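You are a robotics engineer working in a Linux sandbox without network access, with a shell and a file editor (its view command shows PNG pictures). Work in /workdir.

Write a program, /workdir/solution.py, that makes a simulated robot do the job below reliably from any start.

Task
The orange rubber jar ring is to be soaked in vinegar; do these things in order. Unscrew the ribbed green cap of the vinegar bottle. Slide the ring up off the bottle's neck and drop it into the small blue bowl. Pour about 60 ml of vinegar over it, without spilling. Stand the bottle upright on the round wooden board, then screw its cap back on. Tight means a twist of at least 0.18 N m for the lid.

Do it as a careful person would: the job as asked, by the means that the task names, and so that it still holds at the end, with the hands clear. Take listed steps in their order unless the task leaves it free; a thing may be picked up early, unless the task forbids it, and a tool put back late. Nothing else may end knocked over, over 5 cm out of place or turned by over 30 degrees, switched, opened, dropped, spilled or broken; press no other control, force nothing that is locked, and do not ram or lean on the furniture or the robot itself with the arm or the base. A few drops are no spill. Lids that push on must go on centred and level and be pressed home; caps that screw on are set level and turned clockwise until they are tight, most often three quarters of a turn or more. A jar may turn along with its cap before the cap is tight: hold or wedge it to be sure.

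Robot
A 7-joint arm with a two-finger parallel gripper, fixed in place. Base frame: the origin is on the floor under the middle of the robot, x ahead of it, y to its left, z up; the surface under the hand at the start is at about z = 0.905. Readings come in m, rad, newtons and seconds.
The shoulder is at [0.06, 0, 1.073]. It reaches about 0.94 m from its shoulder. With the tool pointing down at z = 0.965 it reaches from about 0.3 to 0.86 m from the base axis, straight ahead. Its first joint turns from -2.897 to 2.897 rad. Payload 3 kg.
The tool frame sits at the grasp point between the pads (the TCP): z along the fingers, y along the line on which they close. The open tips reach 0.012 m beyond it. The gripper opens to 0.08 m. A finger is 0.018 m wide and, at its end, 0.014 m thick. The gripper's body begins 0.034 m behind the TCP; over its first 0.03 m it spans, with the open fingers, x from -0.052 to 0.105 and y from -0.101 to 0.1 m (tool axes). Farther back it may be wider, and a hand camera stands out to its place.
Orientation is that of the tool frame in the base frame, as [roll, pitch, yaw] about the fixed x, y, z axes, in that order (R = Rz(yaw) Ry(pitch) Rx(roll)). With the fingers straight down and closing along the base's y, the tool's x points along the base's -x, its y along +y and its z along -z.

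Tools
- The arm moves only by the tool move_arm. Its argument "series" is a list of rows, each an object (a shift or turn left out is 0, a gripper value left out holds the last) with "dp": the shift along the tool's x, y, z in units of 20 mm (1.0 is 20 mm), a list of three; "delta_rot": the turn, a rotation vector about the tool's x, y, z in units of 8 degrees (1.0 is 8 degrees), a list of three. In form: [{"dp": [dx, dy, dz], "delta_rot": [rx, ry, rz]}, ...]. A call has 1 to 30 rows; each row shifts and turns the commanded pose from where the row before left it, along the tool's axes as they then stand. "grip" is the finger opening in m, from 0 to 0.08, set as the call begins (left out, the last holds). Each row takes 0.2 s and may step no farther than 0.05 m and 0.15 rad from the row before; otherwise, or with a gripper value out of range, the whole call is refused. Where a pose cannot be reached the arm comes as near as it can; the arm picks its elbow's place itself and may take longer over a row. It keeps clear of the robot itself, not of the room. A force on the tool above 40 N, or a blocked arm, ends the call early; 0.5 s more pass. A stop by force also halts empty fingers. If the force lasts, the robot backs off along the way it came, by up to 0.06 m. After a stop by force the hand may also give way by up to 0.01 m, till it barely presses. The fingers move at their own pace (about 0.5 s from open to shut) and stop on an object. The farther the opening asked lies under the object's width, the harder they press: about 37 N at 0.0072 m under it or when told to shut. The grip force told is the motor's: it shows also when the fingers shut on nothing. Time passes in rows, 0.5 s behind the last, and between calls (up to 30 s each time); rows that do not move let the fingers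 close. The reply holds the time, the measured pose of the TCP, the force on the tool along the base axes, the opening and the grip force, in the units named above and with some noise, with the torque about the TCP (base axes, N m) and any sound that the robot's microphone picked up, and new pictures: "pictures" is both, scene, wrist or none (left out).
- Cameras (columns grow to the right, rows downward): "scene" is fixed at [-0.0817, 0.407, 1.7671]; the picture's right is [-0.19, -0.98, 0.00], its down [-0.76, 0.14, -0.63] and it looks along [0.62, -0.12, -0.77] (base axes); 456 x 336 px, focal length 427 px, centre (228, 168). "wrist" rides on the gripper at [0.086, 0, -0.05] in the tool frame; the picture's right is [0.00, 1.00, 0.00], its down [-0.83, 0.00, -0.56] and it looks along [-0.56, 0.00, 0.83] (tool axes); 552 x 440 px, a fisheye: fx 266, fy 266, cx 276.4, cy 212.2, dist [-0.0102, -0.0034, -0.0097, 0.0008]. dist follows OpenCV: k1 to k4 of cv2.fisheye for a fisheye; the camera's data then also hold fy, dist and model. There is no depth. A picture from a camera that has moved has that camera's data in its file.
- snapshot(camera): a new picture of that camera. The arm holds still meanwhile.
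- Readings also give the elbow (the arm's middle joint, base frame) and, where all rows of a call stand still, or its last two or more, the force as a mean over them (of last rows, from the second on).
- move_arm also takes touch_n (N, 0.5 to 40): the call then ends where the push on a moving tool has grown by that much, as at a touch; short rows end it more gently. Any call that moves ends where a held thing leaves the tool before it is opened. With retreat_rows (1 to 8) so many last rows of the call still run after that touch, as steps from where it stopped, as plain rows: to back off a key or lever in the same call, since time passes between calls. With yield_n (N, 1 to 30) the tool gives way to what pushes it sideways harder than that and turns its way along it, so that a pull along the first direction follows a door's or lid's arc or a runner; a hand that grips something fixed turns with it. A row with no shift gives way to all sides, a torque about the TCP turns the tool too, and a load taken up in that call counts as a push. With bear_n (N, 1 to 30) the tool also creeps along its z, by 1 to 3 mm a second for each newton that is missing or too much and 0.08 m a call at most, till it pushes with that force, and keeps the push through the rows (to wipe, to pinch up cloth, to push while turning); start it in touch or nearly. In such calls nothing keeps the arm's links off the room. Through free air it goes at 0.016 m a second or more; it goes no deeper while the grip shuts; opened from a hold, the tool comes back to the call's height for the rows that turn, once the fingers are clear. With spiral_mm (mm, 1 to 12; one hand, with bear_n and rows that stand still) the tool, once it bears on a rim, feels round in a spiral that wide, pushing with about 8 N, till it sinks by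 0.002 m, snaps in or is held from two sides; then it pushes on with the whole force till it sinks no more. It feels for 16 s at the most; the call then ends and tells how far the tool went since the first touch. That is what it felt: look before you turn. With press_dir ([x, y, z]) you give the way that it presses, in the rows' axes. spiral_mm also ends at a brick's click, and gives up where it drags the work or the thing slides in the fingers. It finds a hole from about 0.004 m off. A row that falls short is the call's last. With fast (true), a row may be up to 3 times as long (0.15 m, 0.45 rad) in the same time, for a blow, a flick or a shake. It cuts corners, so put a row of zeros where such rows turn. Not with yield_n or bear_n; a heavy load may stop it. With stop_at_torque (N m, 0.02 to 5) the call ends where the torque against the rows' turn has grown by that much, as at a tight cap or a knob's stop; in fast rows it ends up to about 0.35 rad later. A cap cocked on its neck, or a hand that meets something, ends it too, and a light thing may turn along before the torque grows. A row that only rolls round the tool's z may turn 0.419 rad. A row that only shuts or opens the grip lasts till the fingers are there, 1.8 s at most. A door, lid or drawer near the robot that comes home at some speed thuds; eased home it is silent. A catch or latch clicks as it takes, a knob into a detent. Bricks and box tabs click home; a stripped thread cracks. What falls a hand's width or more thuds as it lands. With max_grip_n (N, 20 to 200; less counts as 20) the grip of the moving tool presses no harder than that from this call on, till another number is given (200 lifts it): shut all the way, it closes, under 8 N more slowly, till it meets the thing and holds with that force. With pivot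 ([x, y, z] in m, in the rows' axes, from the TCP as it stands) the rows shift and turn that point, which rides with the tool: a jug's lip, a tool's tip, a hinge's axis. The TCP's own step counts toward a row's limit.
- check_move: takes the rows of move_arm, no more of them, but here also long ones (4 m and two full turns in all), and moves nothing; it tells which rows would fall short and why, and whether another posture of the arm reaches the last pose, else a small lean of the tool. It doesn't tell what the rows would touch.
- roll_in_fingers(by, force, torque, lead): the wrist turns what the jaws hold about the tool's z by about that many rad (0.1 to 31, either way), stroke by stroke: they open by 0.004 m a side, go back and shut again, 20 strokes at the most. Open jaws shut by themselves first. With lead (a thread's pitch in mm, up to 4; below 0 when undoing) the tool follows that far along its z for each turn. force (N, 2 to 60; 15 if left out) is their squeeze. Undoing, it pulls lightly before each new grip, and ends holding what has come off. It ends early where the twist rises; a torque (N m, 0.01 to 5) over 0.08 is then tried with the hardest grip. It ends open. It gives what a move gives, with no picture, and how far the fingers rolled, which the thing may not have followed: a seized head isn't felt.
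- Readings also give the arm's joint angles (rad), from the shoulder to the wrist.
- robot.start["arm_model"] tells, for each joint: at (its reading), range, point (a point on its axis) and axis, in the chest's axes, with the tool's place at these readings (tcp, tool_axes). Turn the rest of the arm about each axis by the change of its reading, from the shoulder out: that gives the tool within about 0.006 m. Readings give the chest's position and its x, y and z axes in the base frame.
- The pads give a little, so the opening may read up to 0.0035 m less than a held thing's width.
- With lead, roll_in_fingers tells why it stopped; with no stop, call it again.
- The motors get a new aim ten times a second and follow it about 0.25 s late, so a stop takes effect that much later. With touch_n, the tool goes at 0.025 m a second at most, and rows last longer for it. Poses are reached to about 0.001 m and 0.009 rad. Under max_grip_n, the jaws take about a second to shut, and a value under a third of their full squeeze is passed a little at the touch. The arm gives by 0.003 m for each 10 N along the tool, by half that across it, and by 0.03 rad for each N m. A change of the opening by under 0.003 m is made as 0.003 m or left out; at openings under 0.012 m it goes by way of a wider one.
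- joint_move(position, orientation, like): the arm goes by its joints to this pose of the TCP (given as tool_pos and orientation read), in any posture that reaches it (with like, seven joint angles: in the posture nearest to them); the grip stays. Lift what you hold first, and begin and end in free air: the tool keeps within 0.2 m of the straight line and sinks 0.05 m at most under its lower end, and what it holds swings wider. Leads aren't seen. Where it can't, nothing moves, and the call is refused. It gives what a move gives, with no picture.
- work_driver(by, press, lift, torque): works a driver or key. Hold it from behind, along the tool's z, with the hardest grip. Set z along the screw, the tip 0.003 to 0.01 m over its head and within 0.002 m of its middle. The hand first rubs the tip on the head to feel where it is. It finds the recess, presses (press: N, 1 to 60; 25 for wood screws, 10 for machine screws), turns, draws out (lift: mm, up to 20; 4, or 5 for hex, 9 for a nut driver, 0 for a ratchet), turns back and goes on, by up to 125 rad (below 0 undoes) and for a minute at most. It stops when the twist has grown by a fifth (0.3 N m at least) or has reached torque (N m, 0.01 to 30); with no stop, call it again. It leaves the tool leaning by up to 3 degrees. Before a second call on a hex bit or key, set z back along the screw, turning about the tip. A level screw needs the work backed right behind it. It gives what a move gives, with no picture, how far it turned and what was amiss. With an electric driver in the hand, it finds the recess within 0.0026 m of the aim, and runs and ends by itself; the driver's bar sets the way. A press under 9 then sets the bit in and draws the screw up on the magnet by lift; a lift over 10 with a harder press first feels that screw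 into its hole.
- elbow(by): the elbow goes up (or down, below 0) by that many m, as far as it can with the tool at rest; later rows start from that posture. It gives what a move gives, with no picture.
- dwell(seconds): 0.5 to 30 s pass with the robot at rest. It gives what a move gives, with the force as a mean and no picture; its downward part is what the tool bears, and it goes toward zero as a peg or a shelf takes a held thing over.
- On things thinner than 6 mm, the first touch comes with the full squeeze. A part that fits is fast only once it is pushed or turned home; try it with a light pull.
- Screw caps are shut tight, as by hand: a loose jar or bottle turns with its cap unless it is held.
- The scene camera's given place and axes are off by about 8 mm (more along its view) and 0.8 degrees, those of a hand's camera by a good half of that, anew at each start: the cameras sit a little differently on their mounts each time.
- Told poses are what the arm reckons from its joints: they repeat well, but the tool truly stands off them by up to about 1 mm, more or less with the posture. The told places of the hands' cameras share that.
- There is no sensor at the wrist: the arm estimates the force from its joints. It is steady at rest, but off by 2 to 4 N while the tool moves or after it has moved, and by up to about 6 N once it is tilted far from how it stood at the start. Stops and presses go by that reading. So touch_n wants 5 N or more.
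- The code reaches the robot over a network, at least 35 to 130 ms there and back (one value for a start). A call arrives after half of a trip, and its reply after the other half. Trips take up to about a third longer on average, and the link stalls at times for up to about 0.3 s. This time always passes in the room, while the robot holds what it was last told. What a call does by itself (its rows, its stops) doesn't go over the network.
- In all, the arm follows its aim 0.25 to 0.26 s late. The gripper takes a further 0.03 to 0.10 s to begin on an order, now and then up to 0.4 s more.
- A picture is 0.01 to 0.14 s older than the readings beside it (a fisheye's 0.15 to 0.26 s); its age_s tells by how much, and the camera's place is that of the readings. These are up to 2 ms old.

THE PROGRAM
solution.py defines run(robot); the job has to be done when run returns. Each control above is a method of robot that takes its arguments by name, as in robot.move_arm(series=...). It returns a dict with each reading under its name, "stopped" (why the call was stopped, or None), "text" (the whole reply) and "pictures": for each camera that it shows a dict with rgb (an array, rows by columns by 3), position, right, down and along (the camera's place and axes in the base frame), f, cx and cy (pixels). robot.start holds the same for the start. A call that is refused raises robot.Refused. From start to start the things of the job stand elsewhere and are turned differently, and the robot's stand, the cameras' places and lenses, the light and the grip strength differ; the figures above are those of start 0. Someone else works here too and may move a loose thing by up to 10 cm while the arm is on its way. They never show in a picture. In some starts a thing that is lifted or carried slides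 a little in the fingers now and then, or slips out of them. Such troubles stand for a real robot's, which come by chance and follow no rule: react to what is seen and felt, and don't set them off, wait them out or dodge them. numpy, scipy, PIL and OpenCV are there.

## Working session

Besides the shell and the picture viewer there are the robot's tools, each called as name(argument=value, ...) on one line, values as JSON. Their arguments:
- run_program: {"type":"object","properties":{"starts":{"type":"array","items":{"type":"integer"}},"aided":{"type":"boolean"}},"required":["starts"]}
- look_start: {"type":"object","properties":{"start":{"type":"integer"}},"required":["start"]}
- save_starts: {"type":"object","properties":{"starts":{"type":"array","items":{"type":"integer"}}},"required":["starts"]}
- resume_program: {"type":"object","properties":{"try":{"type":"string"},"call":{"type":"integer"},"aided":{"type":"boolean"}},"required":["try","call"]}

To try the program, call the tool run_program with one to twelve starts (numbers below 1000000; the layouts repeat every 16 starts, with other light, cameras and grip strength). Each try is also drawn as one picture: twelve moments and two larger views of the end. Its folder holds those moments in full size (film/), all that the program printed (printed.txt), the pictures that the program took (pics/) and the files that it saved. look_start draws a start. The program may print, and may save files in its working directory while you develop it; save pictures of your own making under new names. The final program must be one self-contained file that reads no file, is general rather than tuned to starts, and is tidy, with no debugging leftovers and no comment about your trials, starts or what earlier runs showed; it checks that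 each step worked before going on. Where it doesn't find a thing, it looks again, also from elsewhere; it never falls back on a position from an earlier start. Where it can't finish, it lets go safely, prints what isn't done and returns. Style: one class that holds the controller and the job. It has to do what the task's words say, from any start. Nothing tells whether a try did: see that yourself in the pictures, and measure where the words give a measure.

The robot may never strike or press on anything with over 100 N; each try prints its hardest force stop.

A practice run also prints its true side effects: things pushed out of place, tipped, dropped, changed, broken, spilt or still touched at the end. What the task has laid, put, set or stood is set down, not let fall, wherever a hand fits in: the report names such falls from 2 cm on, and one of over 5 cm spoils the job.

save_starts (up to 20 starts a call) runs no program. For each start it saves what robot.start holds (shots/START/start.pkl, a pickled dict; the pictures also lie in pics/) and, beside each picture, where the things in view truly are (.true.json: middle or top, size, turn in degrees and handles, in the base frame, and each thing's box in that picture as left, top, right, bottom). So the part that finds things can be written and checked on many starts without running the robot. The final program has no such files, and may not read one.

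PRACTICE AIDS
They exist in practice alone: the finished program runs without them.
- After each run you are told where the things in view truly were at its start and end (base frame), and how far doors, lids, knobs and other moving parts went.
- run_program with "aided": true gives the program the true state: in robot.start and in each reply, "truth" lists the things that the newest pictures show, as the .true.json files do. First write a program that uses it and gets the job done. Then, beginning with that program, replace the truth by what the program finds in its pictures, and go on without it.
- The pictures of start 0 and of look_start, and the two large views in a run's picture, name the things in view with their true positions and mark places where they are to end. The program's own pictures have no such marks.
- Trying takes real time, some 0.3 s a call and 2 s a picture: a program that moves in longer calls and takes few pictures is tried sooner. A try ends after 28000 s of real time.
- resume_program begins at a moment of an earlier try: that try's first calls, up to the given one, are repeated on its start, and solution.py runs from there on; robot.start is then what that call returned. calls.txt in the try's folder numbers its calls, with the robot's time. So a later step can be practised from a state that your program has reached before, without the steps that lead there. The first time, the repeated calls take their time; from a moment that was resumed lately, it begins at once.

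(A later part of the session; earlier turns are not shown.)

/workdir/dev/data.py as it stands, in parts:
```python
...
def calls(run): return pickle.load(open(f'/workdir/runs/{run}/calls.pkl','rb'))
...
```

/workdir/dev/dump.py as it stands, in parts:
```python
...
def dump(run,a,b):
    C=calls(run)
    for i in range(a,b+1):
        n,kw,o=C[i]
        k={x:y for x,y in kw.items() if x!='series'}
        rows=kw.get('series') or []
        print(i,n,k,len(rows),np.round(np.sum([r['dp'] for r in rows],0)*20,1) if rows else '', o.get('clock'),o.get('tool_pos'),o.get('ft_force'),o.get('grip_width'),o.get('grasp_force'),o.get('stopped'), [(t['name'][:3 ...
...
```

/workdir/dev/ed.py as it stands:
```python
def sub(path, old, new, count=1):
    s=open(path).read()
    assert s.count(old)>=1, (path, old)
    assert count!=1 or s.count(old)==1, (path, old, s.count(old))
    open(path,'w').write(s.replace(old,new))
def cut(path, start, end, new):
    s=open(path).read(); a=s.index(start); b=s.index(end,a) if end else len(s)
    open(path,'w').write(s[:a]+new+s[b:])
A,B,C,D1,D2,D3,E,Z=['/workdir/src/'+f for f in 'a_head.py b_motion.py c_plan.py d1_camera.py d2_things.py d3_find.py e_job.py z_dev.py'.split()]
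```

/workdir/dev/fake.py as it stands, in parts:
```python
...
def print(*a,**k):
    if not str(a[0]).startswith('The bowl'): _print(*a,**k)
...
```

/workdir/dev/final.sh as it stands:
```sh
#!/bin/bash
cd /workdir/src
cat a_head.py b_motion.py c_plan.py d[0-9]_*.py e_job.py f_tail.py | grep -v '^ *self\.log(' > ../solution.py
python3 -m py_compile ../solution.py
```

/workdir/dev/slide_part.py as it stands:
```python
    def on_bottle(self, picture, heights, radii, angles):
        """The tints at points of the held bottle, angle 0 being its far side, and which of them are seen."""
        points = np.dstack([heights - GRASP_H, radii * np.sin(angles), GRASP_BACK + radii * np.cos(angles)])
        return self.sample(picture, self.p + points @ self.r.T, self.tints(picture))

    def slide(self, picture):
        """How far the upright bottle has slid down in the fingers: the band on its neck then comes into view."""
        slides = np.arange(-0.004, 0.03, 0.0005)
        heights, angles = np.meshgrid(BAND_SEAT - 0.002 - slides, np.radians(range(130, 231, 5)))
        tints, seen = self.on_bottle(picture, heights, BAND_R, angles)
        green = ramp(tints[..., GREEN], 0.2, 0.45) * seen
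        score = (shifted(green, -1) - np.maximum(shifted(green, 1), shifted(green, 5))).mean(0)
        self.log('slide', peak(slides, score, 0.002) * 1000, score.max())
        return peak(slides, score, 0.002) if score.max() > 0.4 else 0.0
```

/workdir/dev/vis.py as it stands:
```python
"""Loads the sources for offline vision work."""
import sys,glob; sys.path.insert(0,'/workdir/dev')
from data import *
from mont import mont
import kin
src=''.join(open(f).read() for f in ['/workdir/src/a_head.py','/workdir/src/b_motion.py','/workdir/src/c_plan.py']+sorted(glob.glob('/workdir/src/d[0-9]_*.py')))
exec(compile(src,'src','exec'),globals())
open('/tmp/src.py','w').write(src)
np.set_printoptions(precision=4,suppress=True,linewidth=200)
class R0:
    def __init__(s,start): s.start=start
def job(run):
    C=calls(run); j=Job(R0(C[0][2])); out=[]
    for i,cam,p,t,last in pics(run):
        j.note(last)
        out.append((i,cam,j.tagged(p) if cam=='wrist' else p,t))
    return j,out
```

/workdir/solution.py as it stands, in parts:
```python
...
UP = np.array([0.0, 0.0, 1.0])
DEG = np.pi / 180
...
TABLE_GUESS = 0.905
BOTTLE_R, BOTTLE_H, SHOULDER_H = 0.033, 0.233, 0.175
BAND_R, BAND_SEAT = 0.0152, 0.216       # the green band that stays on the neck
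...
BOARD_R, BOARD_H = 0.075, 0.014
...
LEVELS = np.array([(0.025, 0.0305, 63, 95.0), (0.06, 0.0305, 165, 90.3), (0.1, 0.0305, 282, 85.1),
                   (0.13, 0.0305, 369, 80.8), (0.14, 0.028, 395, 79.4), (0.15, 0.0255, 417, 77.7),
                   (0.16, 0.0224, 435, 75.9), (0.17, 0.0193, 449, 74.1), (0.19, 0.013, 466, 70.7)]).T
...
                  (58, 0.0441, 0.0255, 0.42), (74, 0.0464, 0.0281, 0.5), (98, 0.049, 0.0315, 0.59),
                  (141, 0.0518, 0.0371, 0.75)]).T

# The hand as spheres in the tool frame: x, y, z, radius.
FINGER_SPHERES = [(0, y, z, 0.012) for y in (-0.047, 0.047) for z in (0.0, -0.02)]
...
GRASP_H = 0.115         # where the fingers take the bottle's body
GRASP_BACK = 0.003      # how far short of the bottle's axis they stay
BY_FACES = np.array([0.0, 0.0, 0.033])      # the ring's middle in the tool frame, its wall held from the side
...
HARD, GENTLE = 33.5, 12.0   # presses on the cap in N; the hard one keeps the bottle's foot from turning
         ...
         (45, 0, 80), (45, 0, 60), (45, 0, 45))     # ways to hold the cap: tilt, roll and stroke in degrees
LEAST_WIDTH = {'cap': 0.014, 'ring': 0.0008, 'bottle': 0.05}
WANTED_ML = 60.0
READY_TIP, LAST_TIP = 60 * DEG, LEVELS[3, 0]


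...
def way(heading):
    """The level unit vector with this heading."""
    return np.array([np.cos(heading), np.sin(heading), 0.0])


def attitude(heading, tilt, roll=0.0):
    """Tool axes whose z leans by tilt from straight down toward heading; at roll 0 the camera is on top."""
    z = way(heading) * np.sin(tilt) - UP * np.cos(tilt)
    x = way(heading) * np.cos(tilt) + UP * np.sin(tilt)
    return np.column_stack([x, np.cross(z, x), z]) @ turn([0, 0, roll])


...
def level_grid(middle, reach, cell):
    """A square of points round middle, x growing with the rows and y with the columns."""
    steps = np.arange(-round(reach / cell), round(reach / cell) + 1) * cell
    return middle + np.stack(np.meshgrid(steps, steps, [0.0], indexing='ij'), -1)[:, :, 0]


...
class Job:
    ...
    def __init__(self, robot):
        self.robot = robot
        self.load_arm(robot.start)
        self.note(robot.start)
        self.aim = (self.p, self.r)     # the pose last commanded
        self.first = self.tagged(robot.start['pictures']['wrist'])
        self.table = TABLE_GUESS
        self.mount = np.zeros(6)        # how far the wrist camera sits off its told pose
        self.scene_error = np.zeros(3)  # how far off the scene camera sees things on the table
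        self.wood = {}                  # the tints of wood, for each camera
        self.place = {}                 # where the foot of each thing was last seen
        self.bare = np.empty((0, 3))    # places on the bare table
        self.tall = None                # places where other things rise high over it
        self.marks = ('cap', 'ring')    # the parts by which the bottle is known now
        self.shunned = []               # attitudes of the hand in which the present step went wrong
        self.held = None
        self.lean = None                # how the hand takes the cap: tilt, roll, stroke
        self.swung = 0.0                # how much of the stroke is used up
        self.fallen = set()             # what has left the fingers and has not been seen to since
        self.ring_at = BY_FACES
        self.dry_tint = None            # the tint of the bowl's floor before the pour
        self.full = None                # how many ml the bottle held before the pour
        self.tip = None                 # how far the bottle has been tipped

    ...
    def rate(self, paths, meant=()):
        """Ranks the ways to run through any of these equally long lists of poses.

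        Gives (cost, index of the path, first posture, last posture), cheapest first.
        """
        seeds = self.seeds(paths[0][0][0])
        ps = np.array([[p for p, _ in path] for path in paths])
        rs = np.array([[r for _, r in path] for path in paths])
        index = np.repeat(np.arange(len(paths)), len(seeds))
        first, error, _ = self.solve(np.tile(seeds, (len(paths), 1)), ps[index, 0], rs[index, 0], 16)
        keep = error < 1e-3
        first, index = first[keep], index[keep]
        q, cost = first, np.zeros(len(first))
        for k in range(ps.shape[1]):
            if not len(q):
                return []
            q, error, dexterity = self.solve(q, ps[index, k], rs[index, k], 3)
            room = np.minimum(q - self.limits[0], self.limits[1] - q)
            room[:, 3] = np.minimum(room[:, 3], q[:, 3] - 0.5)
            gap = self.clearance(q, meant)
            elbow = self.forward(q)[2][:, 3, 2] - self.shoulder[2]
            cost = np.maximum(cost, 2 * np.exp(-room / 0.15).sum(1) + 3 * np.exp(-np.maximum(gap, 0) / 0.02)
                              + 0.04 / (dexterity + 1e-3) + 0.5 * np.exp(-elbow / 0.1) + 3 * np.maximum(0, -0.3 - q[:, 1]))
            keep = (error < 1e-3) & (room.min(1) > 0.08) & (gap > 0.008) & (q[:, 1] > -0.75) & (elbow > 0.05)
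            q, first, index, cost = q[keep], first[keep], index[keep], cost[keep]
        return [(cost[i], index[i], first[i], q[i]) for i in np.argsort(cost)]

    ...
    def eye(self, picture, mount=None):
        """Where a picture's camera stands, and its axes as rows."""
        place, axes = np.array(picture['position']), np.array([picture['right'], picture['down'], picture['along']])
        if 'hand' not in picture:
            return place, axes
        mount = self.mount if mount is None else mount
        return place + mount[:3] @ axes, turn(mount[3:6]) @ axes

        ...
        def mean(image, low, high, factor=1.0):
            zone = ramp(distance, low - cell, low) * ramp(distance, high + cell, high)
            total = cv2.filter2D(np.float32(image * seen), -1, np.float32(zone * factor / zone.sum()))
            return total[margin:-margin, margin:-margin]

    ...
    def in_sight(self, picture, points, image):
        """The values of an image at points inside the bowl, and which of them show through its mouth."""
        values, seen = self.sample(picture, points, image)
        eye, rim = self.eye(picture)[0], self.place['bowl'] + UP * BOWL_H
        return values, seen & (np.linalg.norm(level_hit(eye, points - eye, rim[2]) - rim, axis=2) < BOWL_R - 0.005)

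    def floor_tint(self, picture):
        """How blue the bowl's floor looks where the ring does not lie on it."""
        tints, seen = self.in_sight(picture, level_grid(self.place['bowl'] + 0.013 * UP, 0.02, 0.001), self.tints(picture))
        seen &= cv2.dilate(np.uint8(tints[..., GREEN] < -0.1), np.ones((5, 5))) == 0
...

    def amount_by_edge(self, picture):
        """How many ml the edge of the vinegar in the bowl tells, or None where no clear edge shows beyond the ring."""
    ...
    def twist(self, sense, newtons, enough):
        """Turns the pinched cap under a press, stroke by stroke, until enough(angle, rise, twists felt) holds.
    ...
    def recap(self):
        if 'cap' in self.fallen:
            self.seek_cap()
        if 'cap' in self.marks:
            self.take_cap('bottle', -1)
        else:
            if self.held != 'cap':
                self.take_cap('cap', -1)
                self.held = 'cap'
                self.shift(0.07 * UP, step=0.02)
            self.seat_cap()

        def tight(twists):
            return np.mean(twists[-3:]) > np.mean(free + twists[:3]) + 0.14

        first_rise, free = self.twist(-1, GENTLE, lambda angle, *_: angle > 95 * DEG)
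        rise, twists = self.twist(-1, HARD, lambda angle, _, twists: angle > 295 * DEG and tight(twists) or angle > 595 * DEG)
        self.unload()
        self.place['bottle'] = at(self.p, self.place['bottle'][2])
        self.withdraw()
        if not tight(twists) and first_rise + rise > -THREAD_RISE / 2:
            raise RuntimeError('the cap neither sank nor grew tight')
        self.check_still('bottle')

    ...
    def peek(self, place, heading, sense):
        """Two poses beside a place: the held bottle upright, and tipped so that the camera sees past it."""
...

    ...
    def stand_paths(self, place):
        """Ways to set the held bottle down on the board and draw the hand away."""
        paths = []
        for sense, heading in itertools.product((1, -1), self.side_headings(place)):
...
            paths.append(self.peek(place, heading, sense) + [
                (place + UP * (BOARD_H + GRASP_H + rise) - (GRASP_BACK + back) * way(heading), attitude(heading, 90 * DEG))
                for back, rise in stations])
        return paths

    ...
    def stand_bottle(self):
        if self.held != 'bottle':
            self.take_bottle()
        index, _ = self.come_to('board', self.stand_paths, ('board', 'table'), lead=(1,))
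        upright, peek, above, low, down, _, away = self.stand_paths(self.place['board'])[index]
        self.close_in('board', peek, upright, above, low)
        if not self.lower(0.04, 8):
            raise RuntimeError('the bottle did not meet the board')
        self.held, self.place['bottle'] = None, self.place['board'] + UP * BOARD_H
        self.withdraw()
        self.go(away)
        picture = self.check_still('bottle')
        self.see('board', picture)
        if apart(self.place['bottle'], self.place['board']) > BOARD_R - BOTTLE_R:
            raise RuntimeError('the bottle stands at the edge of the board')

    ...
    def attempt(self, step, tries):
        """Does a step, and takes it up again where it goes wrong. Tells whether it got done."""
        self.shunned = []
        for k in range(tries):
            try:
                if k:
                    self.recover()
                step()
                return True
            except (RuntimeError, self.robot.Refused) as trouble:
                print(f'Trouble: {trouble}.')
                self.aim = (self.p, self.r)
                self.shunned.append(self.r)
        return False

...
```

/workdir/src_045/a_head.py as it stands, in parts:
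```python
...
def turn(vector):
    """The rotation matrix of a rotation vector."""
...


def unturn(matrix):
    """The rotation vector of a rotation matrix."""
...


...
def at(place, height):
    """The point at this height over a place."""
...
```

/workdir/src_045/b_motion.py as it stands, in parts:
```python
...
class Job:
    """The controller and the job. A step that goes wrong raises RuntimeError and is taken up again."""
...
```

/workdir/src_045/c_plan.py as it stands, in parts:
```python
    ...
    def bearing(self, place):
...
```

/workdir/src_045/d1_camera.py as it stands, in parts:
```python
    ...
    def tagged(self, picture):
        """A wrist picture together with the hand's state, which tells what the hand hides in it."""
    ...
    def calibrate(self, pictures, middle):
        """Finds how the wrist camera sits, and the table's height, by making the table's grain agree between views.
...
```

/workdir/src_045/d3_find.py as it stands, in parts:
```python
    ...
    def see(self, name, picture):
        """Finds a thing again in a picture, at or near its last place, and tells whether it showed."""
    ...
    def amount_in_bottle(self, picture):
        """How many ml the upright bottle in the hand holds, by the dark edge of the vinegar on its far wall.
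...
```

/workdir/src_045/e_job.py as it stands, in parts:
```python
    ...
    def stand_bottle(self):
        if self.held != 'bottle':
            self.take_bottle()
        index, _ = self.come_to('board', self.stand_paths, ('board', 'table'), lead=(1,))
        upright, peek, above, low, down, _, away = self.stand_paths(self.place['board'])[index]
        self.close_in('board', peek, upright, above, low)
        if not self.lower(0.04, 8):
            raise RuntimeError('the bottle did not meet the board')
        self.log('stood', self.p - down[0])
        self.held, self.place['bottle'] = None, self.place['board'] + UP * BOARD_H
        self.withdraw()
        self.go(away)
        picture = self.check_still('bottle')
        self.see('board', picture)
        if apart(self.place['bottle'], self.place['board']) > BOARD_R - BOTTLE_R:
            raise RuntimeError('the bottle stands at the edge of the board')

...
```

```bash
cd /workdir; for n in 34 179 401 751 959 986 1050 1142 1159 1260 1303; do sed -n "${n}p" solution.py; done
```

```text
FILLS = np.array([(0, 0.0, 0.009, 0.0), (3, 0.026, 0.012, 0.06), (15, 0.0345, 0.0166, 0.19), (35, 0.0404, 0.0212, 0.305),
        inner, line, outer = (cv2.warpAffine(green, np.column_stack([np.eye(2), -out[::-1] * radius / cell]), green.shape)
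                              + 0.04 / (dexterity + 1e-3) + 0.5 * np.exp(-elbow / 0.1) + 3 * np.maximum(0, -0.3 - q[:, 1]))
        tints, seen = self.in_sight(picture, level_grid(self.place['bowl'] + 0.013 * UP, 0.02, 0.001), self.tints(picture))
        """Fixes the axis of the cap, or of the neck, and comes close over it. Gives the pose that holds the cap there."""
        """Turns the hand about the bottle's axis, while it moves so as to stay on that axis and press down this hard."""
        return [[(place + r @ [-0.086, 0, -0.1], r), (place + r @ [0, 0.047, -0.06], r), (place + r @ [0, 0.047, -0.038], r)]
        rise, twists = self.twist(-1, HARD, lambda angle, _, twists: angle > 295 * DEG and tight(twists) or angle > 595 * DEG)
        stations = ((0.02, 0.13), (0.02, 0.085), (0.02, 0.0), (0.001, 0.0), (-0.002, 0.0075), (0.001, 0.02), (0.001, 0.1))
                (place + UP * (BOARD_H + GRASP_H + rise) - (GRASP_BACK + back) * way(heading), attitude(heading, 90 * DEG))
        amounts = [np.interp(self.dry_tint - self.floor_tint(picture), FILLS[3], FILLS[0]), self.amount_by_edge(picture)]
```

```bash
cd /workdir/dev; cat > /tmp/e.py <<'E'
from ed import *
cut(A, "FILLS = np.array(", "# The hand as spheres", '''FILLS = np.array([(0, 0.0, 0.009, 0.0), (3, 0.026, 0.012, 0.06), (15, 0.0345, 0.0166, 0.19),
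                  (35, 0.0404, 0.0212, 0.305), (58, 0.0441, 0.0255, 0.42), (74, 0.0464, 0.0281, 0.5),
                  (98, 0.049, 0.0315, 0.59), (141, 0.0518, 0.0371, 0.75)]).T

''')
sub(A, "BOTTLE_R, BOTTLE_H, SHOULDER_H = 0.033, 0.233, 0.175", "BOTTLE_R, SHOULDER_H = 0.033, 0.175")
sub(A, '''LEAST_WIDTH = {'cap': 0.014, 'ring': 0.0008, 'bottle': 0.05}
''', '''LEAST_WIDTH = {'cap': 0.014, 'ring': 0.0008, 'bottle': 0.05}    # fingers that read less have lost the thing
''')
sub(A, '''READY_TIP, LAST_TIP = 60 * DEG, LEVELS[3, 0]
''', '''READY_TIP, LAST_TIP = 60 * DEG, LEVELS[3, 0]    # the bottle's tilt before anything runs, and the most it gets
''')
sub(B, '''        inner, line, outer = (cv2.warpAffine(green, np.column_stack([np.eye(2), -out[::-1] * radius / cell]), green.shape)
                              for radius in (0.0108, 0.0148, 0.0188))''', '''        inner, line, outer = (cv2.warpAffine(green, np.column_stack([np.eye(2), -out[::-1] * r / cell]), green.shape)
                              for r in (0.0108, 0.0148, 0.0188))''')
sub(B, "        self.ring_at = BY_FACES\n", "        self.ring_at = BY_FACES         # where the held ring's middle is in the tool frame\n")
sub(B, "        self.held = None\n        self.lean", "        self.held = None                # the name of what the hand carries\n        self.lean")
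sub(C, '''            cost = np.maximum(cost, 2 * np.exp(-room / 0.15).sum(1) + 3 * np.exp(-np.maximum(gap, 0) / 0.02)
                              + 0.04 / (dexterity + 1e-3) + 0.5 * np.exp(-elbow / 0.1) + 3 * np.maximum(0, -0.3 - q[:, 1]))
''', '''            cramp = 2 * np.exp(-room / 0.15).sum(1) + 0.04 / (dexterity + 1e-3)
            sag = 0.5 * np.exp(-elbow / 0.1) + 3 * np.maximum(0, -0.3 - q[:, 1])
            cost = np.maximum(cost, cramp + sag + 3 * np.exp(-np.maximum(gap, 0) / 0.02))
''')
sub(D3, '''        tints, seen = self.in_sight(picture, level_grid(self.place['bowl'] + 0.013 * UP, 0.02, 0.001), self.tints(picture))
''', '''        floor = level_grid(self.place['bowl'] + 0.013 * UP, 0.02, 0.001)
        tints, seen = self.in_sight(picture, floor, self.tints(picture))
''')
sub(E, '''"""Fixes the axis of the cap, or of the neck, and comes close over it. Gives the pose that holds the cap there."""''',
       '''"""Fixes the axis of the cap or the neck and comes close over it. Gives the pose that holds the cap there."""''')
sub(E, '''"""Turns the hand about the bottle's axis, while it moves so as to stay on that axis and press down this hard."""''',
       '''"""Turns the hand about the bottle's axis, and moves it so as to stay on that axis and press this hard."""''')
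sub(E, '''        return [[(place + r @ [-0.086, 0, -0.1], r), (place + r @ [0, 0.047, -0.06], r), (place + r @ [0, 0.047, -0.038], r)]
                for r in rs]
''', '''        offsets = ([-0.086, 0, -0.1], [0, 0.047, -0.06], [0, 0.047, -0.038])
        return [[(place + r @ offset, r) for offset in offsets] for r in rs]
''')
sub(E, '''        first_rise, free = self.twist(-1, GENTLE, lambda angle, *_: angle > 95 * DEG)
        rise, twists = self.twist(-1, HARD, lambda angle, _, twists: angle > 295 * DEG and tight(twists) or angle > 595 * DEG)
''', '''        first_rise, free = self.twist(-1, GENTLE, lambda angle, *_: angle > 95 * DEG)
        rise, twists = self.twist(-1, HARD, lambda angle, _, felt: angle > (295 if tight(felt) else 595) * DEG)
''')
sub(E, '''            return np.mean(twists[-3:]) > np.mean(free + twists[:3]) + 0.14''', '''            """Whether the last twists felt are well above those of the free thread."""
            return len(twists) >= 6 and np.mean(twists[-3:]) > np.mean(free + twists[:3]) + 0.14''')
sub(E, '''        stations = ((0.02, 0.13), (0.02, 0.085), (0.02, 0.0), (0.001, 0.0), (-0.002, 0.0075), (0.001, 0.02), (0.001, 0.1))
''', '''        stations = ((0.02, 0.13), (0.02, 0.085), (0.02, 0.0), (0.001, 0.0), (-0.002, 0.0075), (0.001, 0.02),
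                    (0.001, 0.1))
''')
sub(E, '''            stations = ((0.0, 0.07), (0.0, 0.032), (0.0, 0.0), (0.055, 0.05), (0.055, 0.18))
            paths.append(self.peek(place, heading, sense) + [
                (place + UP * (BOARD_H + GRASP_H + rise) - (GRASP_BACK + back) * way(heading), attitude(heading, 90 * DEG))
                for back, rise in stations])
''', '''            hand, r = place + UP * (BOARD_H + GRASP_H) - GRASP_BACK * way(heading), attitude(heading, 90 * DEG)
            stations = ((0.0, 0.07), (0.0, 0.032), (0.0, 0.0), (0.055, 0.05), (0.055, 0.18))
            paths.append(self.peek(place, heading, sense)
                         + [(hand + UP * rise - back * way(heading), r) for back, rise in stations])
''')
sub(E, '''        amounts = [np.interp(self.dry_tint - self.floor_tint(picture), FILLS[3], FILLS[0]), self.amount_by_edge(picture)]
''', '''        yellowing = self.dry_tint - self.floor_tint(picture)
        amounts = [np.interp(yellowing, FILLS[3], FILLS[0]), self.amount_by_edge(picture)]
''')
sub(E, "        upright, peek, above, low, down, _, away =", "        upright, peek, above, low, _, _, away =")
sub(E, "self.log('stood', self.p - down[0])", "self.log('stood', self.p - low[0])")
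sub(E, "except (RuntimeError, self.robot.Refused) as trouble:", "except (RuntimeError, ValueError, self.robot.Refused) as trouble:")
E
PYTHONPATH=. python3 /tmp/e.py; cd ..; dev/final.sh; awk 'length>120{print FILENAME": "FNR": "length}' solution.py; grep -n -B3 -A1 "^def run\|^def cap_like" solution.py; grep -n "log\b\|pickle\|open(\|truth" solution.py | head
```

```text
92-    return 0.012 * np.cos(tilt) + 0.009 * np.sin(tilt) + 0.0025
93-
94-
95:def running_tip(amount):
96-    """The tilt at which a bottle that holds so many ml begins to run."""
--
165-    return change / np.maximum(change.max(1, keepdims=True), 10)
166-
167-
168:def cap_like(tints):
169-    """How much each pixel looks like the green cap or its dark inside."""
--
1408-                return
1409-        print('The job is done.')
1410-
1411:def run(robot):
1412-    Job(robot).work()
502:        grey, seen = self.sample(picture, grid, np.log(picture['rgb'].mean(2, dtype=np.float32) + 10))
570:        greys = [np.log(picture['rgb'].mean(2, dtype=np.float32) + 10) for picture in pictures]
603:            tints = np.log(np.dstack([green / red, 2 * blue / (red + green), red + green + blue]))
```

```bash
cd /workdir; printf '\n\ndef run(robot):\n    Job(robot).work()\n' > src/f_tail.py; dev/final.sh; tail -6 solution.py; md5sum solution.py
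```

```text
                return
        print('The job is done.')


def run(robot):
    Job(robot).work()
fadc58f74df08549804a880d0ee6cda1  solution.py
```

run_program(starts=[300,301,302,303,304,305,306,307])

```text
start 300: the program ran to its end; ended at 334 s after 221 calls; force stops 0; side effects: none; picture: runs/046_start300/film.png
truly, at the start (base frame, m): condiment bottle middle [0.291, 0.408, 1.021], turned 116.0 degrees; rubber jar seal middle [0.291, 0.408, 1.077], turned 116.0 degrees; small bowl middle [0.426, 0.654, 0.938], turned 95.0 degrees; round cheese board middle [0.462, 0.309, 0.912], turned 168.0 degrees; lid middle [0.291, 0.408, 1.132], turned 116.0 degrees
truly, at the end (base frame, m): condiment bottle middle [0.463, 0.312, 1.035], turned 3.0 degrees; small bowl middle [0.426, 0.654, 0.938], turned 95.0 degrees; round cheese board middle [0.462, 0.31, 0.912], turned 167.0 degrees; lid middle [0.463, 0.312, 1.146], turned -171.0 degrees
The bowl holds about 60 ml.
The job is done.

start 301: the program ran to its end; ended at 364 s after 245 calls; force stops 0; side effects: none; picture: runs/046_start301/film.png
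truly, at the start (base frame, m): condiment bottle middle [0.392, 0.301, 1.021], turned -114.0 degrees; rubber jar seal middle [0.392, 0.301, 1.077], turned -114.0 degrees; small bowl middle [0.487, 0.545, 0.938], turned -168.0 degrees; round cheese board middle [0.704, 0.268, 0.912], turned -116.0 degrees; lid middle [0.392, 0.301, 1.132], turned -114.0 degrees
truly, at the end (base frame, m): condiment bottle middle [0.704, 0.27, 1.035], turned 171.0 degrees; small bowl middle [0.487, 0.545, 0.938], turned -168.0 degrees; round cheese board middle [0.704, 0.269, 0.912], turned -117.0 degrees; lid middle [0.704, 0.27, 1.146], turned 10.0 degrees
The bowl holds about 59 ml.
The job is done.

start 302: the program ran to its end; ended at 340 s after 231 calls; force stops 0; side effects: none; picture: runs/046_start302/film.png
truly, at the start (base frame, m): condiment bottle middle [0.514, 0.368, 1.021], turned 21.0 degrees; rubber jar seal middle [0.514, 0.368, 1.077], turned 21.0 degrees; small bowl middle [0.503, 0.643, 0.938], turned 53.0 degrees; round cheese board middle [0.679, 0.286, 0.912], turned 29.0 degrees; lid middle [0.514, 0.368, 1.132], turned 21.0 degrees
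truly, at the end (base frame, m): condiment bottle middle [0.68, 0.287, 1.035], turned -85.0 degrees; small bowl middle [0.503, 0.643, 0.938], turned 53.0 degrees; round cheese board middle [0.679, 0.286, 0.912], turned 28.0 degrees; lid middle [0.68, 0.287, 1.146], turned 113.0 degrees
The bowl holds about 60 ml.
The job is done.

start 303: the program ran to its end; ended at 370 s after 253 calls; force stops 0; side effects: none; picture: runs/046_start303/film.png
truly, at the start (base frame, m): condiment bottle middle [0.746, -0.018, 1.021], turned -180.0 degrees; rubber jar seal middle [0.746, -0.018, 1.077], turned -180.0 degrees; small bowl middle [0.75, 0.151, 0.938], turned 40.0 degrees; round cheese board middle [0.458, -0.174, 0.912], turned 38.0 degrees; lid middle [0.746, -0.018, 1.132], turned -180.0 degrees
truly, at the end (base frame, m): condiment bottle middle [0.459, -0.176, 1.035], turned 80.0 degrees; small bowl middle [0.75, 0.151, 0.938], turned 40.0 degrees; round cheese board middle [0.459, -0.174, 0.912], turned 37.0 degrees; lid middle [0.459, -0.176, 1.146], turned 104.0 degrees
The bowl holds about 65 ml.
The job is done.

start 304: the program ran to its end; ended at 346 s after 233 calls; force stops 0; side effects: none; picture: runs/046_start304/film.png
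truly, at the start (base frame, m): condiment bottle middle [0.482, 0.576, 1.021], turned -107.0 degrees; rubber jar seal middle [0.482, 0.576, 1.077], turned -107.0 degrees; small bowl middle [0.363, 0.515, 0.938], turned -133.0 degrees; round cheese board middle [0.537, 0.178, 0.912], turned 72.0 degrees
truly, at the end (base frame, m): condiment bottle middle [0.532, 0.177, 1.035], turned 91.0 degrees; small bowl middle [0.363, 0.515, 0.938], turned -133.0 degrees; round cheese board middle [0.538, 0.179, 0.912], turned 71.0 degrees; lid middle [0.532, 0.177, 1.146], turned 55.0 degrees
The bowl holds about 56 ml.
The job is done.

start 305: the program ran to its end; ended at 386 s after 266 calls; force stops 0; side effects: none; picture: runs/046_start305/film.png
truly, at the start (base frame, m): condiment bottle middle [0.547, 0.393, 1.021], turned 179.0 degrees; rubber jar seal middle [0.547, 0.393, 1.077], turned 179.0 degrees; small bowl middle [0.264, 0.406, 0.938], turned -17.0 degrees; round cheese board middle [0.586, 0.096, 0.912], turned 130.0 degrees
truly, at the end (base frame, m): condiment bottle middle [0.583, 0.097, 1.035], turned 61.0 degrees; small bowl middle [0.264, 0.406, 0.938], turned -17.0 degrees; round cheese board middle [0.587, 0.096, 0.912], turned 129.0 degrees; lid middle [0.583, 0.097, 1.146], turned 162.0 degrees
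The bowl holds about 66 ml.
The job is done.

start 306: the program ran to its end; ended at 409 s after 281 calls; force stops 0; side effects: none; picture: runs/046_start306/film.png
truly, at the start (base frame, m): condiment bottle middle [0.493, 0.317, 1.021], turned 171.0 degrees; rubber jar seal middle [0.493, 0.317, 1.077], turned 171.0 degrees; small bowl middle [0.357, 0.422, 0.938], turned 109.0 degrees; round cheese board middle [0.721, 0.356, 0.912], turned 54.0 degrees; lid middle [0.493, 0.317, 1.132], turned 171.0 degrees
truly, at the end (base frame, m): condiment bottle middle [0.712, 0.357, 1.035], turned 22.0 degrees; small bowl middle [0.357, 0.422, 0.938], turned 109.0 degrees; round cheese board middle [0.722, 0.357, 0.912], turned 53.0 degrees; lid middle [0.712, 0.357, 1.146], turned -67.0 degrees
The bowl holds about 57 ml.
Trouble: the cap is no longer where it was.
The job is done.

start 307: the program ran to its end; ended at 489 s after 360 calls; force stops 0; side effects: none; picture: runs/046_start307/film.png
truly, at the start (base frame, m): condiment bottle middle [0.547, 0.622, 1.021], turned 172.0 degrees; rubber jar seal middle [0.547, 0.622, 1.077], turned 172.0 degrees; small bowl middle [0.397, 0.52, 0.938], turned -109.0 degrees; round cheese board middle [0.751, 0.421, 0.912], turned 7.0 degrees
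truly, at the end (base frame, m): condiment bottle middle [0.748, 0.419, 1.035], turned -7.0 degrees; small bowl middle [0.397, 0.52, 0.938], turned -109.0 degrees; round cheese board middle [0.751, 0.421, 0.912], turned 6.0 degrees; lid middle [0.748, 0.419, 1.146], turned 5.0 degrees; lilac bunch middle [1.047, 0.194, 1.231], turned -135.0 degrees; tall vase middle [1.068, 0.205, 1.055], turned -135.0 degrees
Trouble: the bottle left the fingers.
The bowl holds about 59 ml.
The job is done.
```

```bash
cd /workdir; ls runs/046_start300 runs/046_start300/film; ls runs/046_start300/pics | wc -l; head -c 600 runs/046_start300/calls.txt; echo; grep -n dwell runs/046_start300/calls.txt | cut -c1-200; ls runs/046_start300/pics | tail -30 | tr '\n' ' '
```

```text
runs/046_start300:
calls.txt
film
film.png
pics
printed.txt
solution.py

runs/046_start300/film:
00_0s.png
01_24s.png
02_42s.png
03_66s.png
04_89s.png
05_107s.png
06_137s.png
07_166s.png
08_199s.png
09_236s.png
10_277s.png
11_334s.png
96
1 5.3 s joint_move
2 6.3 s move_arm
3 9.1 s joint_move
4 10.1 s move_arm
5 12.9 s joint_move
6 13.8 s move_arm
7 15.3 s joint_move
8 16.2 s move_arm
9 17.7 s joint_move
10 18.7 s move_arm
11 20.5 s joint_move
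12 21.5 s move_arm
13 23.5 s joint_move
14 24.4 s move_arm
15 26.1 s joint_move
16 27.0 s move_arm
17 28.5 s joint_move
18 29.4 s move_arm
19 36.1 s move_arm
20 37.9 s joint_move
21 38.9 s move_arm
22 42.2 s move_arm
23 43.2 s move_arm
24 46.5 s move_arm
25 47.5 s move_arm
26 48.5 s move_arm
27 49.4 s move_arm
28 50.5 s move_arm
29 51.3 s move_arm
30 52.0 s move_arm
31 52.8 s move_arm
32 
129:129 198.8 s dwell
140:140 220.6 s dwell
172_wrist.json 172_wrist.png 174_wrist.json 174_wrist.png 177_wrist.json 177_wrist.png 180_scene.json 180_scene.png 187_wrist.json 187_wrist.png 191_wrist.json 191_wrist.png 193_wrist.json 193_wrist.png 195_wrist.json 195_wrist.png 203_wrist.json 203_wrist.png 205_wrist.json 205_wrist.png 207_wrist.json 207_wrist.png 232_wrist.json 232_wrist.png 234_wrist.json 234_wrist.png 237_wrist.json 237_wrist.png 257_wrist.json 257_wrist.png 
```

View /workdir/runs/046_start306/film.png

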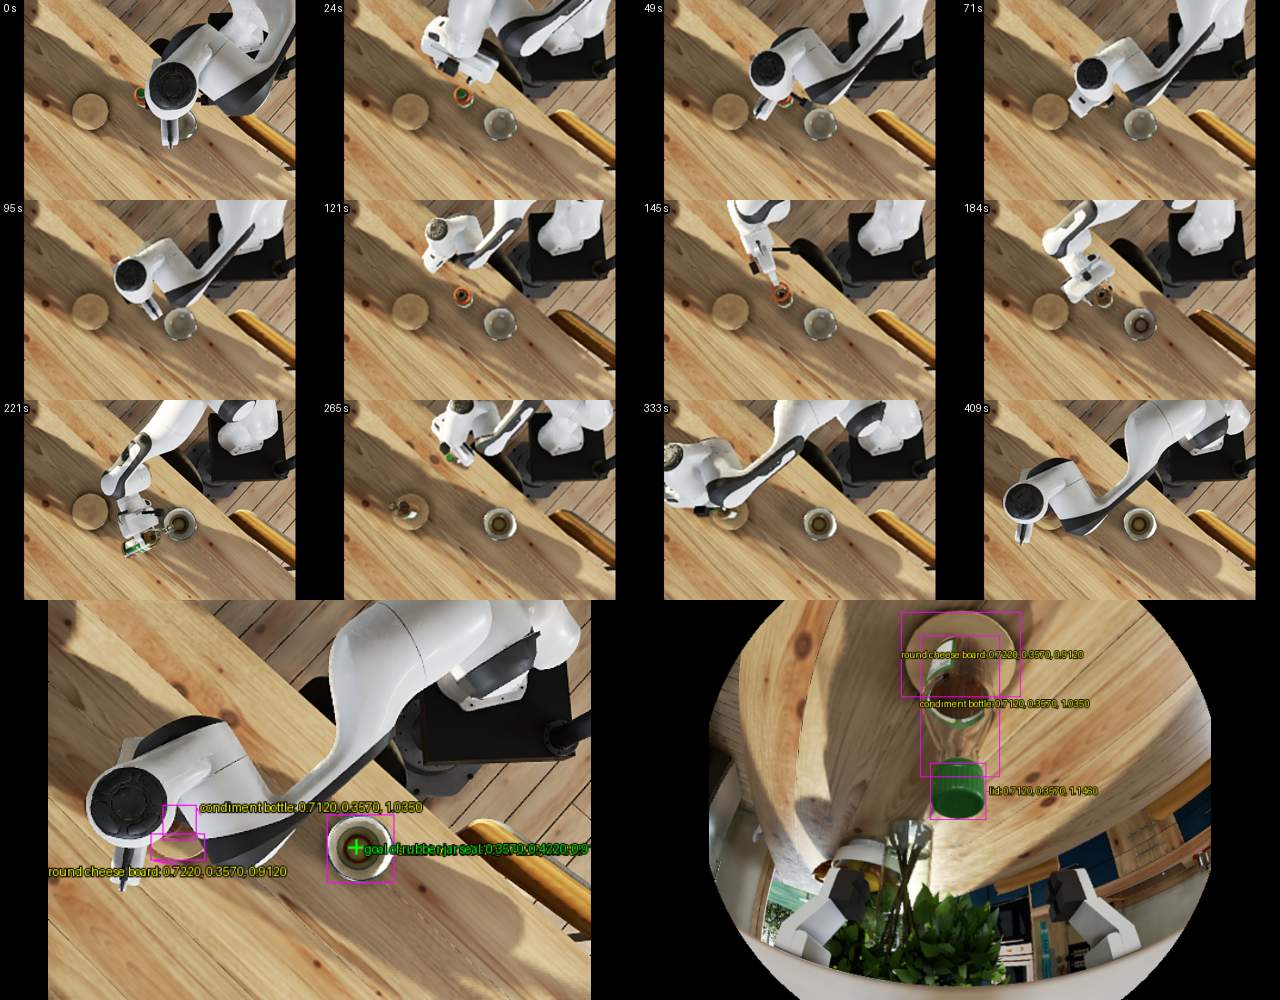

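```bash
cd /workdir/dev; cat ../runs/046_start300/pics/172_wrist.json | tr -d ' \n' | cut -c1-600; echo; cat > t_check.py <<'E'
"""Level before / level after / bowl after, from the saved pictures of unaided tries; volumes re-measured."""
from vis import *
import json,os,textwrap
from PIL import Image, ImageDraw
exec(textwrap.dedent(open('/workdir/dev/slide_part.py').read())); Job.on_bottle=on_bottle; Job.slide=slide
L={}; Job.log=lambda s,tag,*a:L.__setitem__(tag,a)
start=calls('044_start124')[0][2]
def load(f):
    m=json.load(open(f[:-4]+'.json')); m['rgb']=np.array(Image.open(f).convert('RGB')); return m
def pose(m):
    A=np.array([m['right'],m['down'],m['along']]); T=np.array([[0,1,0],[-0.829,0,-0.559],[-0.559,0,0.829]])
    r=turn(unturn(A.T@T)); return np.array(m['position'])-r@[0.086,0,-0.05],r
tiles=[]
for pre in sys.argv[1:]:
  for d in sorted(glob.glob(f'/workdir/runs/{pre}*')):
    fs=sorted(glob.glob(d+'/pics/*_wrist.png')); ms=[load(f) for f in fs]; ps=[pose(m) for m in ms]
    j=Job(R0(start)); j.tints(dict(ms[0],hand=0))
    lev=[k for k,(p,r) in enumerate(ps) if r[2,0]>0.99 and (abs(p[2]-1.02)<0.006 or (abs(p[2]-1.105)<0.005 and abs(ps[k-1][1][2,0]-0.866)<0.02))]
    after=[k for k in lev if ps[k][0][2]>1.05]; before=[k for k in lev if k<after[0]][-1]
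    out=[]
    for k in [before]+after:
        j.p,j.r=ps[k]; j.width=0.064; pic=j.tagged(ms[k]); s=j.slide(pic) if k!=before else 0
        j.p=j.p-s*j.r[:,0]; a=j.amount_in_bottle(pic); out.append((a or 0,s))
    text='%s full %.0f poured %s slide %.0f'%(os.path.basename(d),out[0][0],[round(out[0][0]-a) for a,_ in out[1:]],out[-1][1]*1000)
    print(text,'|',' '.join(open(d+'/printed.txt').read().split('\n'))[:150])
    im=Image.fromarray(np.hstack([ms[before]['rgb'][100:,140:412],ms[after[-1]]['rgb'][100:,140:412],ms[after[-1]-1]['rgb'][100:]])); ImageDraw.Draw(im).text((4,4),text,fill=(255,255,0))
    tiles.append(np.array(im.resize((877,272))))
if len(tiles)%2: tiles.append(tiles[0]*0)
Image.fromarray(np.vstack([np.hstack(tiles[k:k+2]) for k in range(0,len(tiles),2)])).save('/tmp/m.png')
E
python3 t_check.py 046
```

```text
{"position":[0.253,0.5897,1.182],"right":[-0.138,-0.8537,0.5021],"down":[-0.621,-0.3204,-0.7154],"along":[0.7716,-0.4105,-0.4858],"f":266.0,"cx":276.4,"cy":212.2,"fy":266.0,"dist":[-0.0102,-0.0034,-0.0097,0.0008],"model":"fisheye","age_s":0.238}

046_start300 full 371 poured [36, 57] slide 0 | The bowl holds about 60 ml. The job is done. 
046_start301 full 419 poured [35, 58] slide 0 | The bowl holds about 59 ml. The job is done. 
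046_start302 full 384 poured [11, 29] slide 9 | The bowl holds about 60 ml. The job is done. 
046_start303 full 301 poured [12, 10] slide 0 | The bowl holds about 65 ml. The job is done. 
046_start304 full 432 poured [39, 65] slide 0 | The bowl holds about 56 ml. The job is done. 
046_start305 full 410 poured [54, 62] slide 0 | The bowl holds about 66 ml. The job is done. 
046_start306 full 354 poured [29, 56] slide 0 | The bowl holds about 57 ml. Trouble: the cap is no longer where it was. The job is done. 
046_start307 full 350 poured [54, 54, 76] slide 0 | Trouble: the bottle left the fingers. The bowl holds about 59 ml. The job is done. 
```

View /tmp/m.png

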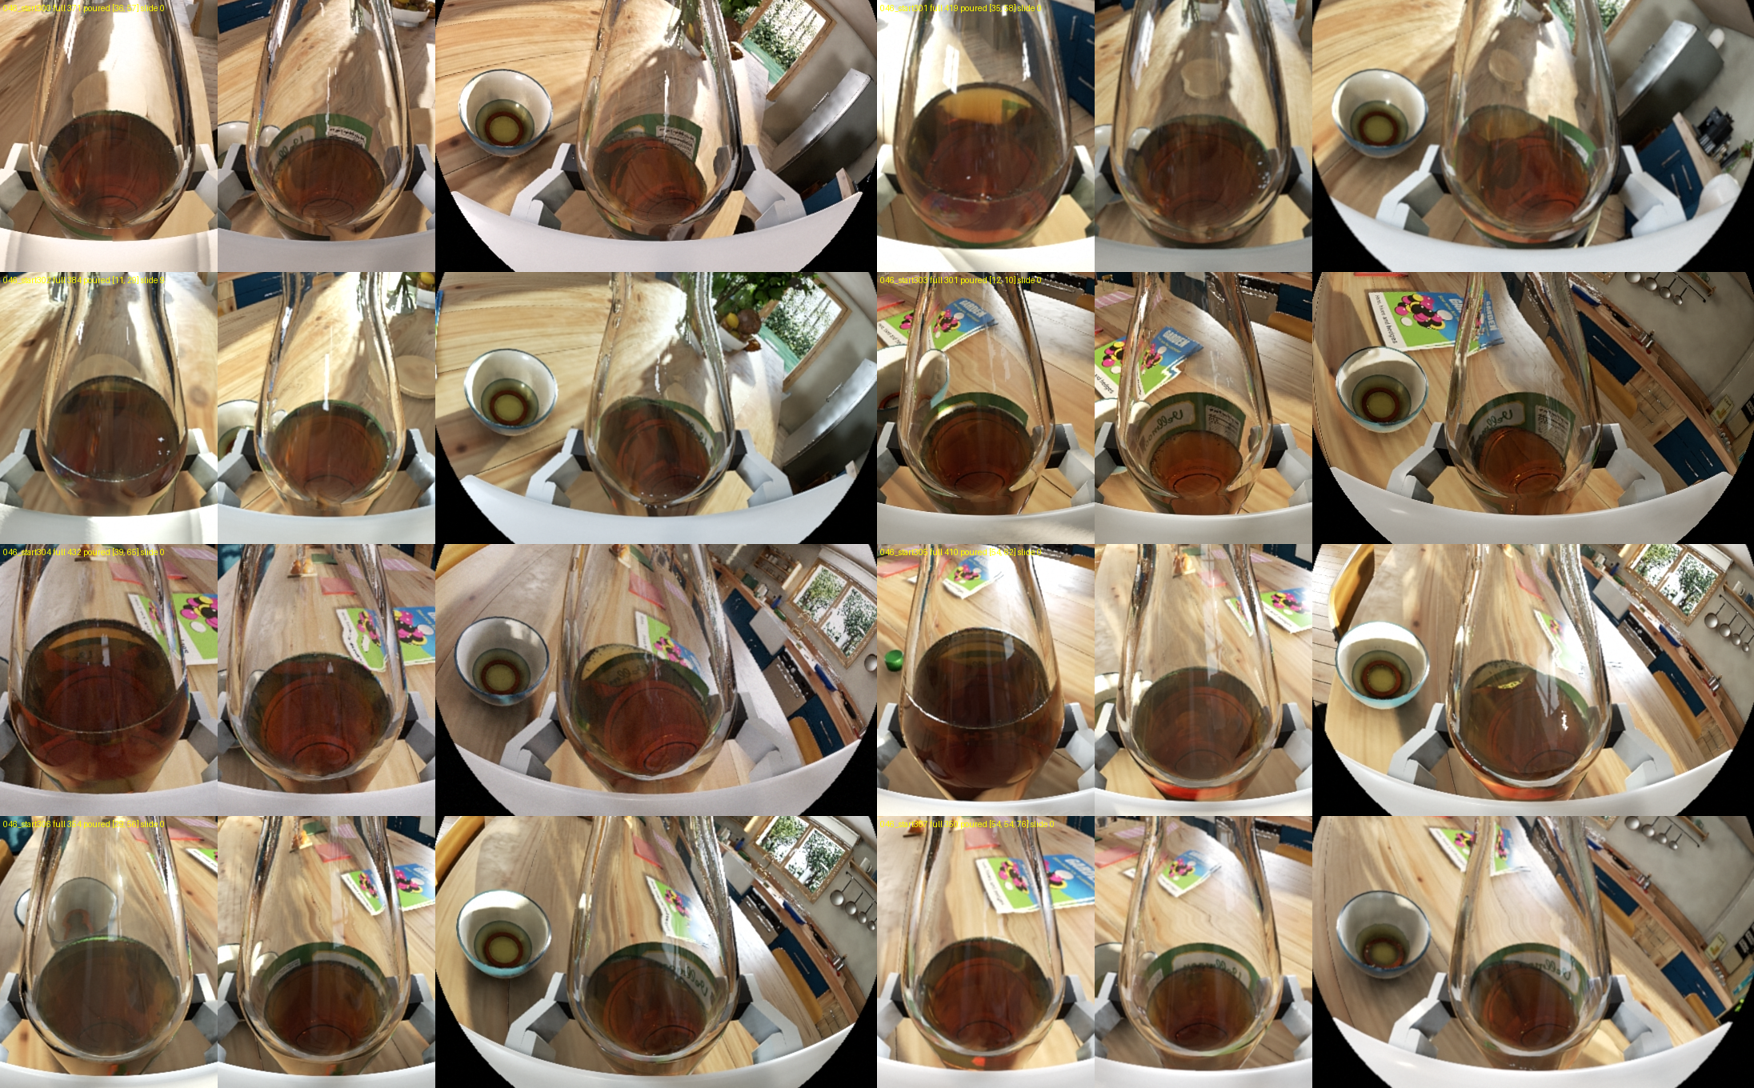

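```bash
cd /workdir/dev; ls ../runs/046_start303/pics | head -24 | tr '\n' ' '; cat > replay.py <<'E'
"""Jobs rebuilt from the saved pictures of unaided tries."""
from vis import *
import json,os,textwrap
from PIL import Image, ImageDraw
exec(textwrap.dedent(open('/workdir/dev/slide_part.py').read())); Job.on_bottle=on_bottle; Job.slide=slide
L={}; Job.log=lambda s,tag,*a:L.__setitem__(tag,a)
start=calls('044_start124')[0][2]
def load(f):
    m=json.load(open(f[:-4]+'.json')); m['rgb']=np.array(Image.open(f).convert('RGB')); m['file']=os.path.basename(f)
    A=np.array([m['right'],m['down'],m['along']]); T=np.array([[0,1,0],[-0.829,0,-0.559],[-0.559,0,0.829]])
    r=turn(unturn(A.T@T)); m['hand']=(np.array(m['position'])-r@[0.086,0,-0.05],r,0.08); return m
def rebuilt(d):
    ms=[load(f) for f in sorted(glob.glob(d+'/pics/*_wrist.png'))]
    j=Job(R0(start)); n=next(k for k,m in enumerate(ms) if k>2 and m['hand'][0][2]<1.25)
    j.tints(ms[1]); key=os.path.basename(d); f='/tmp/cal_'+key+'.pkl'
    if not os.path.exists(f):
        j.calibrate(ms[:n], j.shoulder+0.6*way(j.bearing(ms[1]['hand'][0]))); pickle.dump((j.mount,j.table),open(f,'wb'))
    j.mount,j.table=pickle.load(open(f,'rb'))
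    return j,ms
def pour_looks(ms):
    ps=[m['hand'] for m in ms]
    lev=[k for k,(p,r,_) in enumerate(ps) if r[2,0]>0.99 and (abs(p[2]-1.02)<0.006 or (abs(p[2]-1.105)<0.005 and abs(ps[k-1][1][2,0]-0.866)<0.02))]
    after=[k for k in lev if ps[k][0][2]>1.05]; before=[k for k in lev if k<after[0]][-1]
    for m in ms[before:after[-1]+1]: m['hand']=(*m['hand'][:2],0.064)
    return before,after
E
cat > t_check.py <<'E'
from replay import *
tiles=[]
for pre in sys.argv[1:]:
  for d in sorted(glob.glob(f'/workdir/runs/{pre}*')):
    j,ms=rebuilt(d); before,after=pour_looks(ms); out=[]
    def level(k,corr):
        j.p,j.r,j.width=ms[k]['hand']; s=j.slide(ms[k]) if corr else 0
        j.p=j.p-s*j.r[:,0]; return j.amount_in_bottle(ms[k]) or 0,s,L['level'][1]
    full=level(before,0)
    peeks=[k for k in range(before,after[-1]) if abs(ms[k]['hand'][1][2,0]-0.866)<0.02]
    def bowl(k):
        p,r,_=ms[k]['hand']; side=r[:,0]*[1,1,0]; side/=np.linalg.norm(side)
        j.place={'bowl':at(p+0.132*side+0.11*r[:,2],j.table)}; assert j.see('bowl',ms[k]); return j.floor_tint(ms[k]),j.amount_by_edge(ms[k])
    dry=bowl(peeks[0])[0]
    for k in after:
        t,e=bowl(k-1); a,s,sc=level(k,1); raw=level(k,0)[0]
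        out.append('[tint %.0f edge %s level %.0f (raw %.0f slide %.0f s%.2f)]'%(np.interp(dry-t,FILLS[3],FILLS[0]),e and round(e),full[0]-a,full[0]-raw,s*1000,sc))
    text='%s full %.0f s%.2f %s'%(os.path.basename(d),full[0],full[2],' '.join(out))
    print(text,'|',open(d+'/printed.txt').read().split('about ')[-1][:5])
    im=Image.fromarray(np.hstack([ms[before]['rgb'][100:,140:412],ms[after[-1]]['rgb'][100:,140:412],ms[after[-1]-1]['rgb'][100:]])); ImageDraw.Draw(im).text((4,4),os.path.basename(d),fill=(255,255,0))
    tiles.append(np.array(im.resize((877,272))))
if len(tiles)%2: tiles.append(tiles[0]*0)
Image.fromarray(np.vstack([np.hstack(tiles[k:k+2]) for k in range(0,len(tiles),2)])).save('/tmp/m.png')
E
python3 t_check.py 046
```

```text
000_scene.json 000_scene.png 000_wrist.json 000_wrist.png 002_wrist.json 002_wrist.png 005_wrist.json 005_wrist.png 007_wrist.json 007_wrist.png 010_wrist.json 010_wrist.png 012_wrist.json 012_wrist.png 015_wrist.json 015_wrist.png 017_wrist.json 017_wrist.png 020_wrist.json 020_wrist.png 022_wrist.json 022_wrist.png 026_wrist.json 026_wrist.png 046_start300 full 354 s0.97 [tint 34 edge None level 37 (raw 37 slide 0 s0.95)] [tint 63 edge 61 level 59 (raw 59 slide 0 s0.81)] | 60 ml
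046_start301 full 403 s0.84 [tint 38 edge 36 level 39 (raw 39 slide 0 s0.98)] [tint 60 edge 57 level 58 (raw 58 slide 0 s0.91)] | 59 ml
046_start302 full 402 s0.86 [tint 38 edge 38 level 40 (raw 40 slide 0 s0.95)] [tint 60 edge 60 level 58 (raw 58 slide 0 s0.82)] | 60 ml
046_start303 full 316 s1.00 [tint 55 edge 48 level 45 (raw 45 slide 0 s0.97)] [tint 73 edge 67 level 64 (raw 64 slide 0 s0.72)] | 65 ml
046_start304 full 419 s1.00 [tint 40 edge 40 level 43 (raw 43 slide 0 s0.93)] [tint 55 edge 56 level 55 (raw 55 slide 0 s1.00)] | 56 ml
046_start305 full 423 s0.88 [tint 54 edge None level 53 (raw 53 slide 0 s0.94)] [tint 64 edge 69 level 68 (raw 68 slide 0 s0.97)] | 66 ml
046_start306 full 361 s0.81 [tint 33 edge None level 32 (raw 32 slide 0 s0.46)] [tint 59 edge 58 level 57 (raw 57 slide 0 s0.86)] | 57 ml
046_start307 full 358 s0.99 [tint 50 edge None level 47 (raw 47 slide 0 s0.85)] [tint 62 edge 36 level 57 (raw 57 slide 0 s0.81)] [tint 69 edge 43 level 66 (raw 66 slide 0 s0.80)] | 59 ml
```

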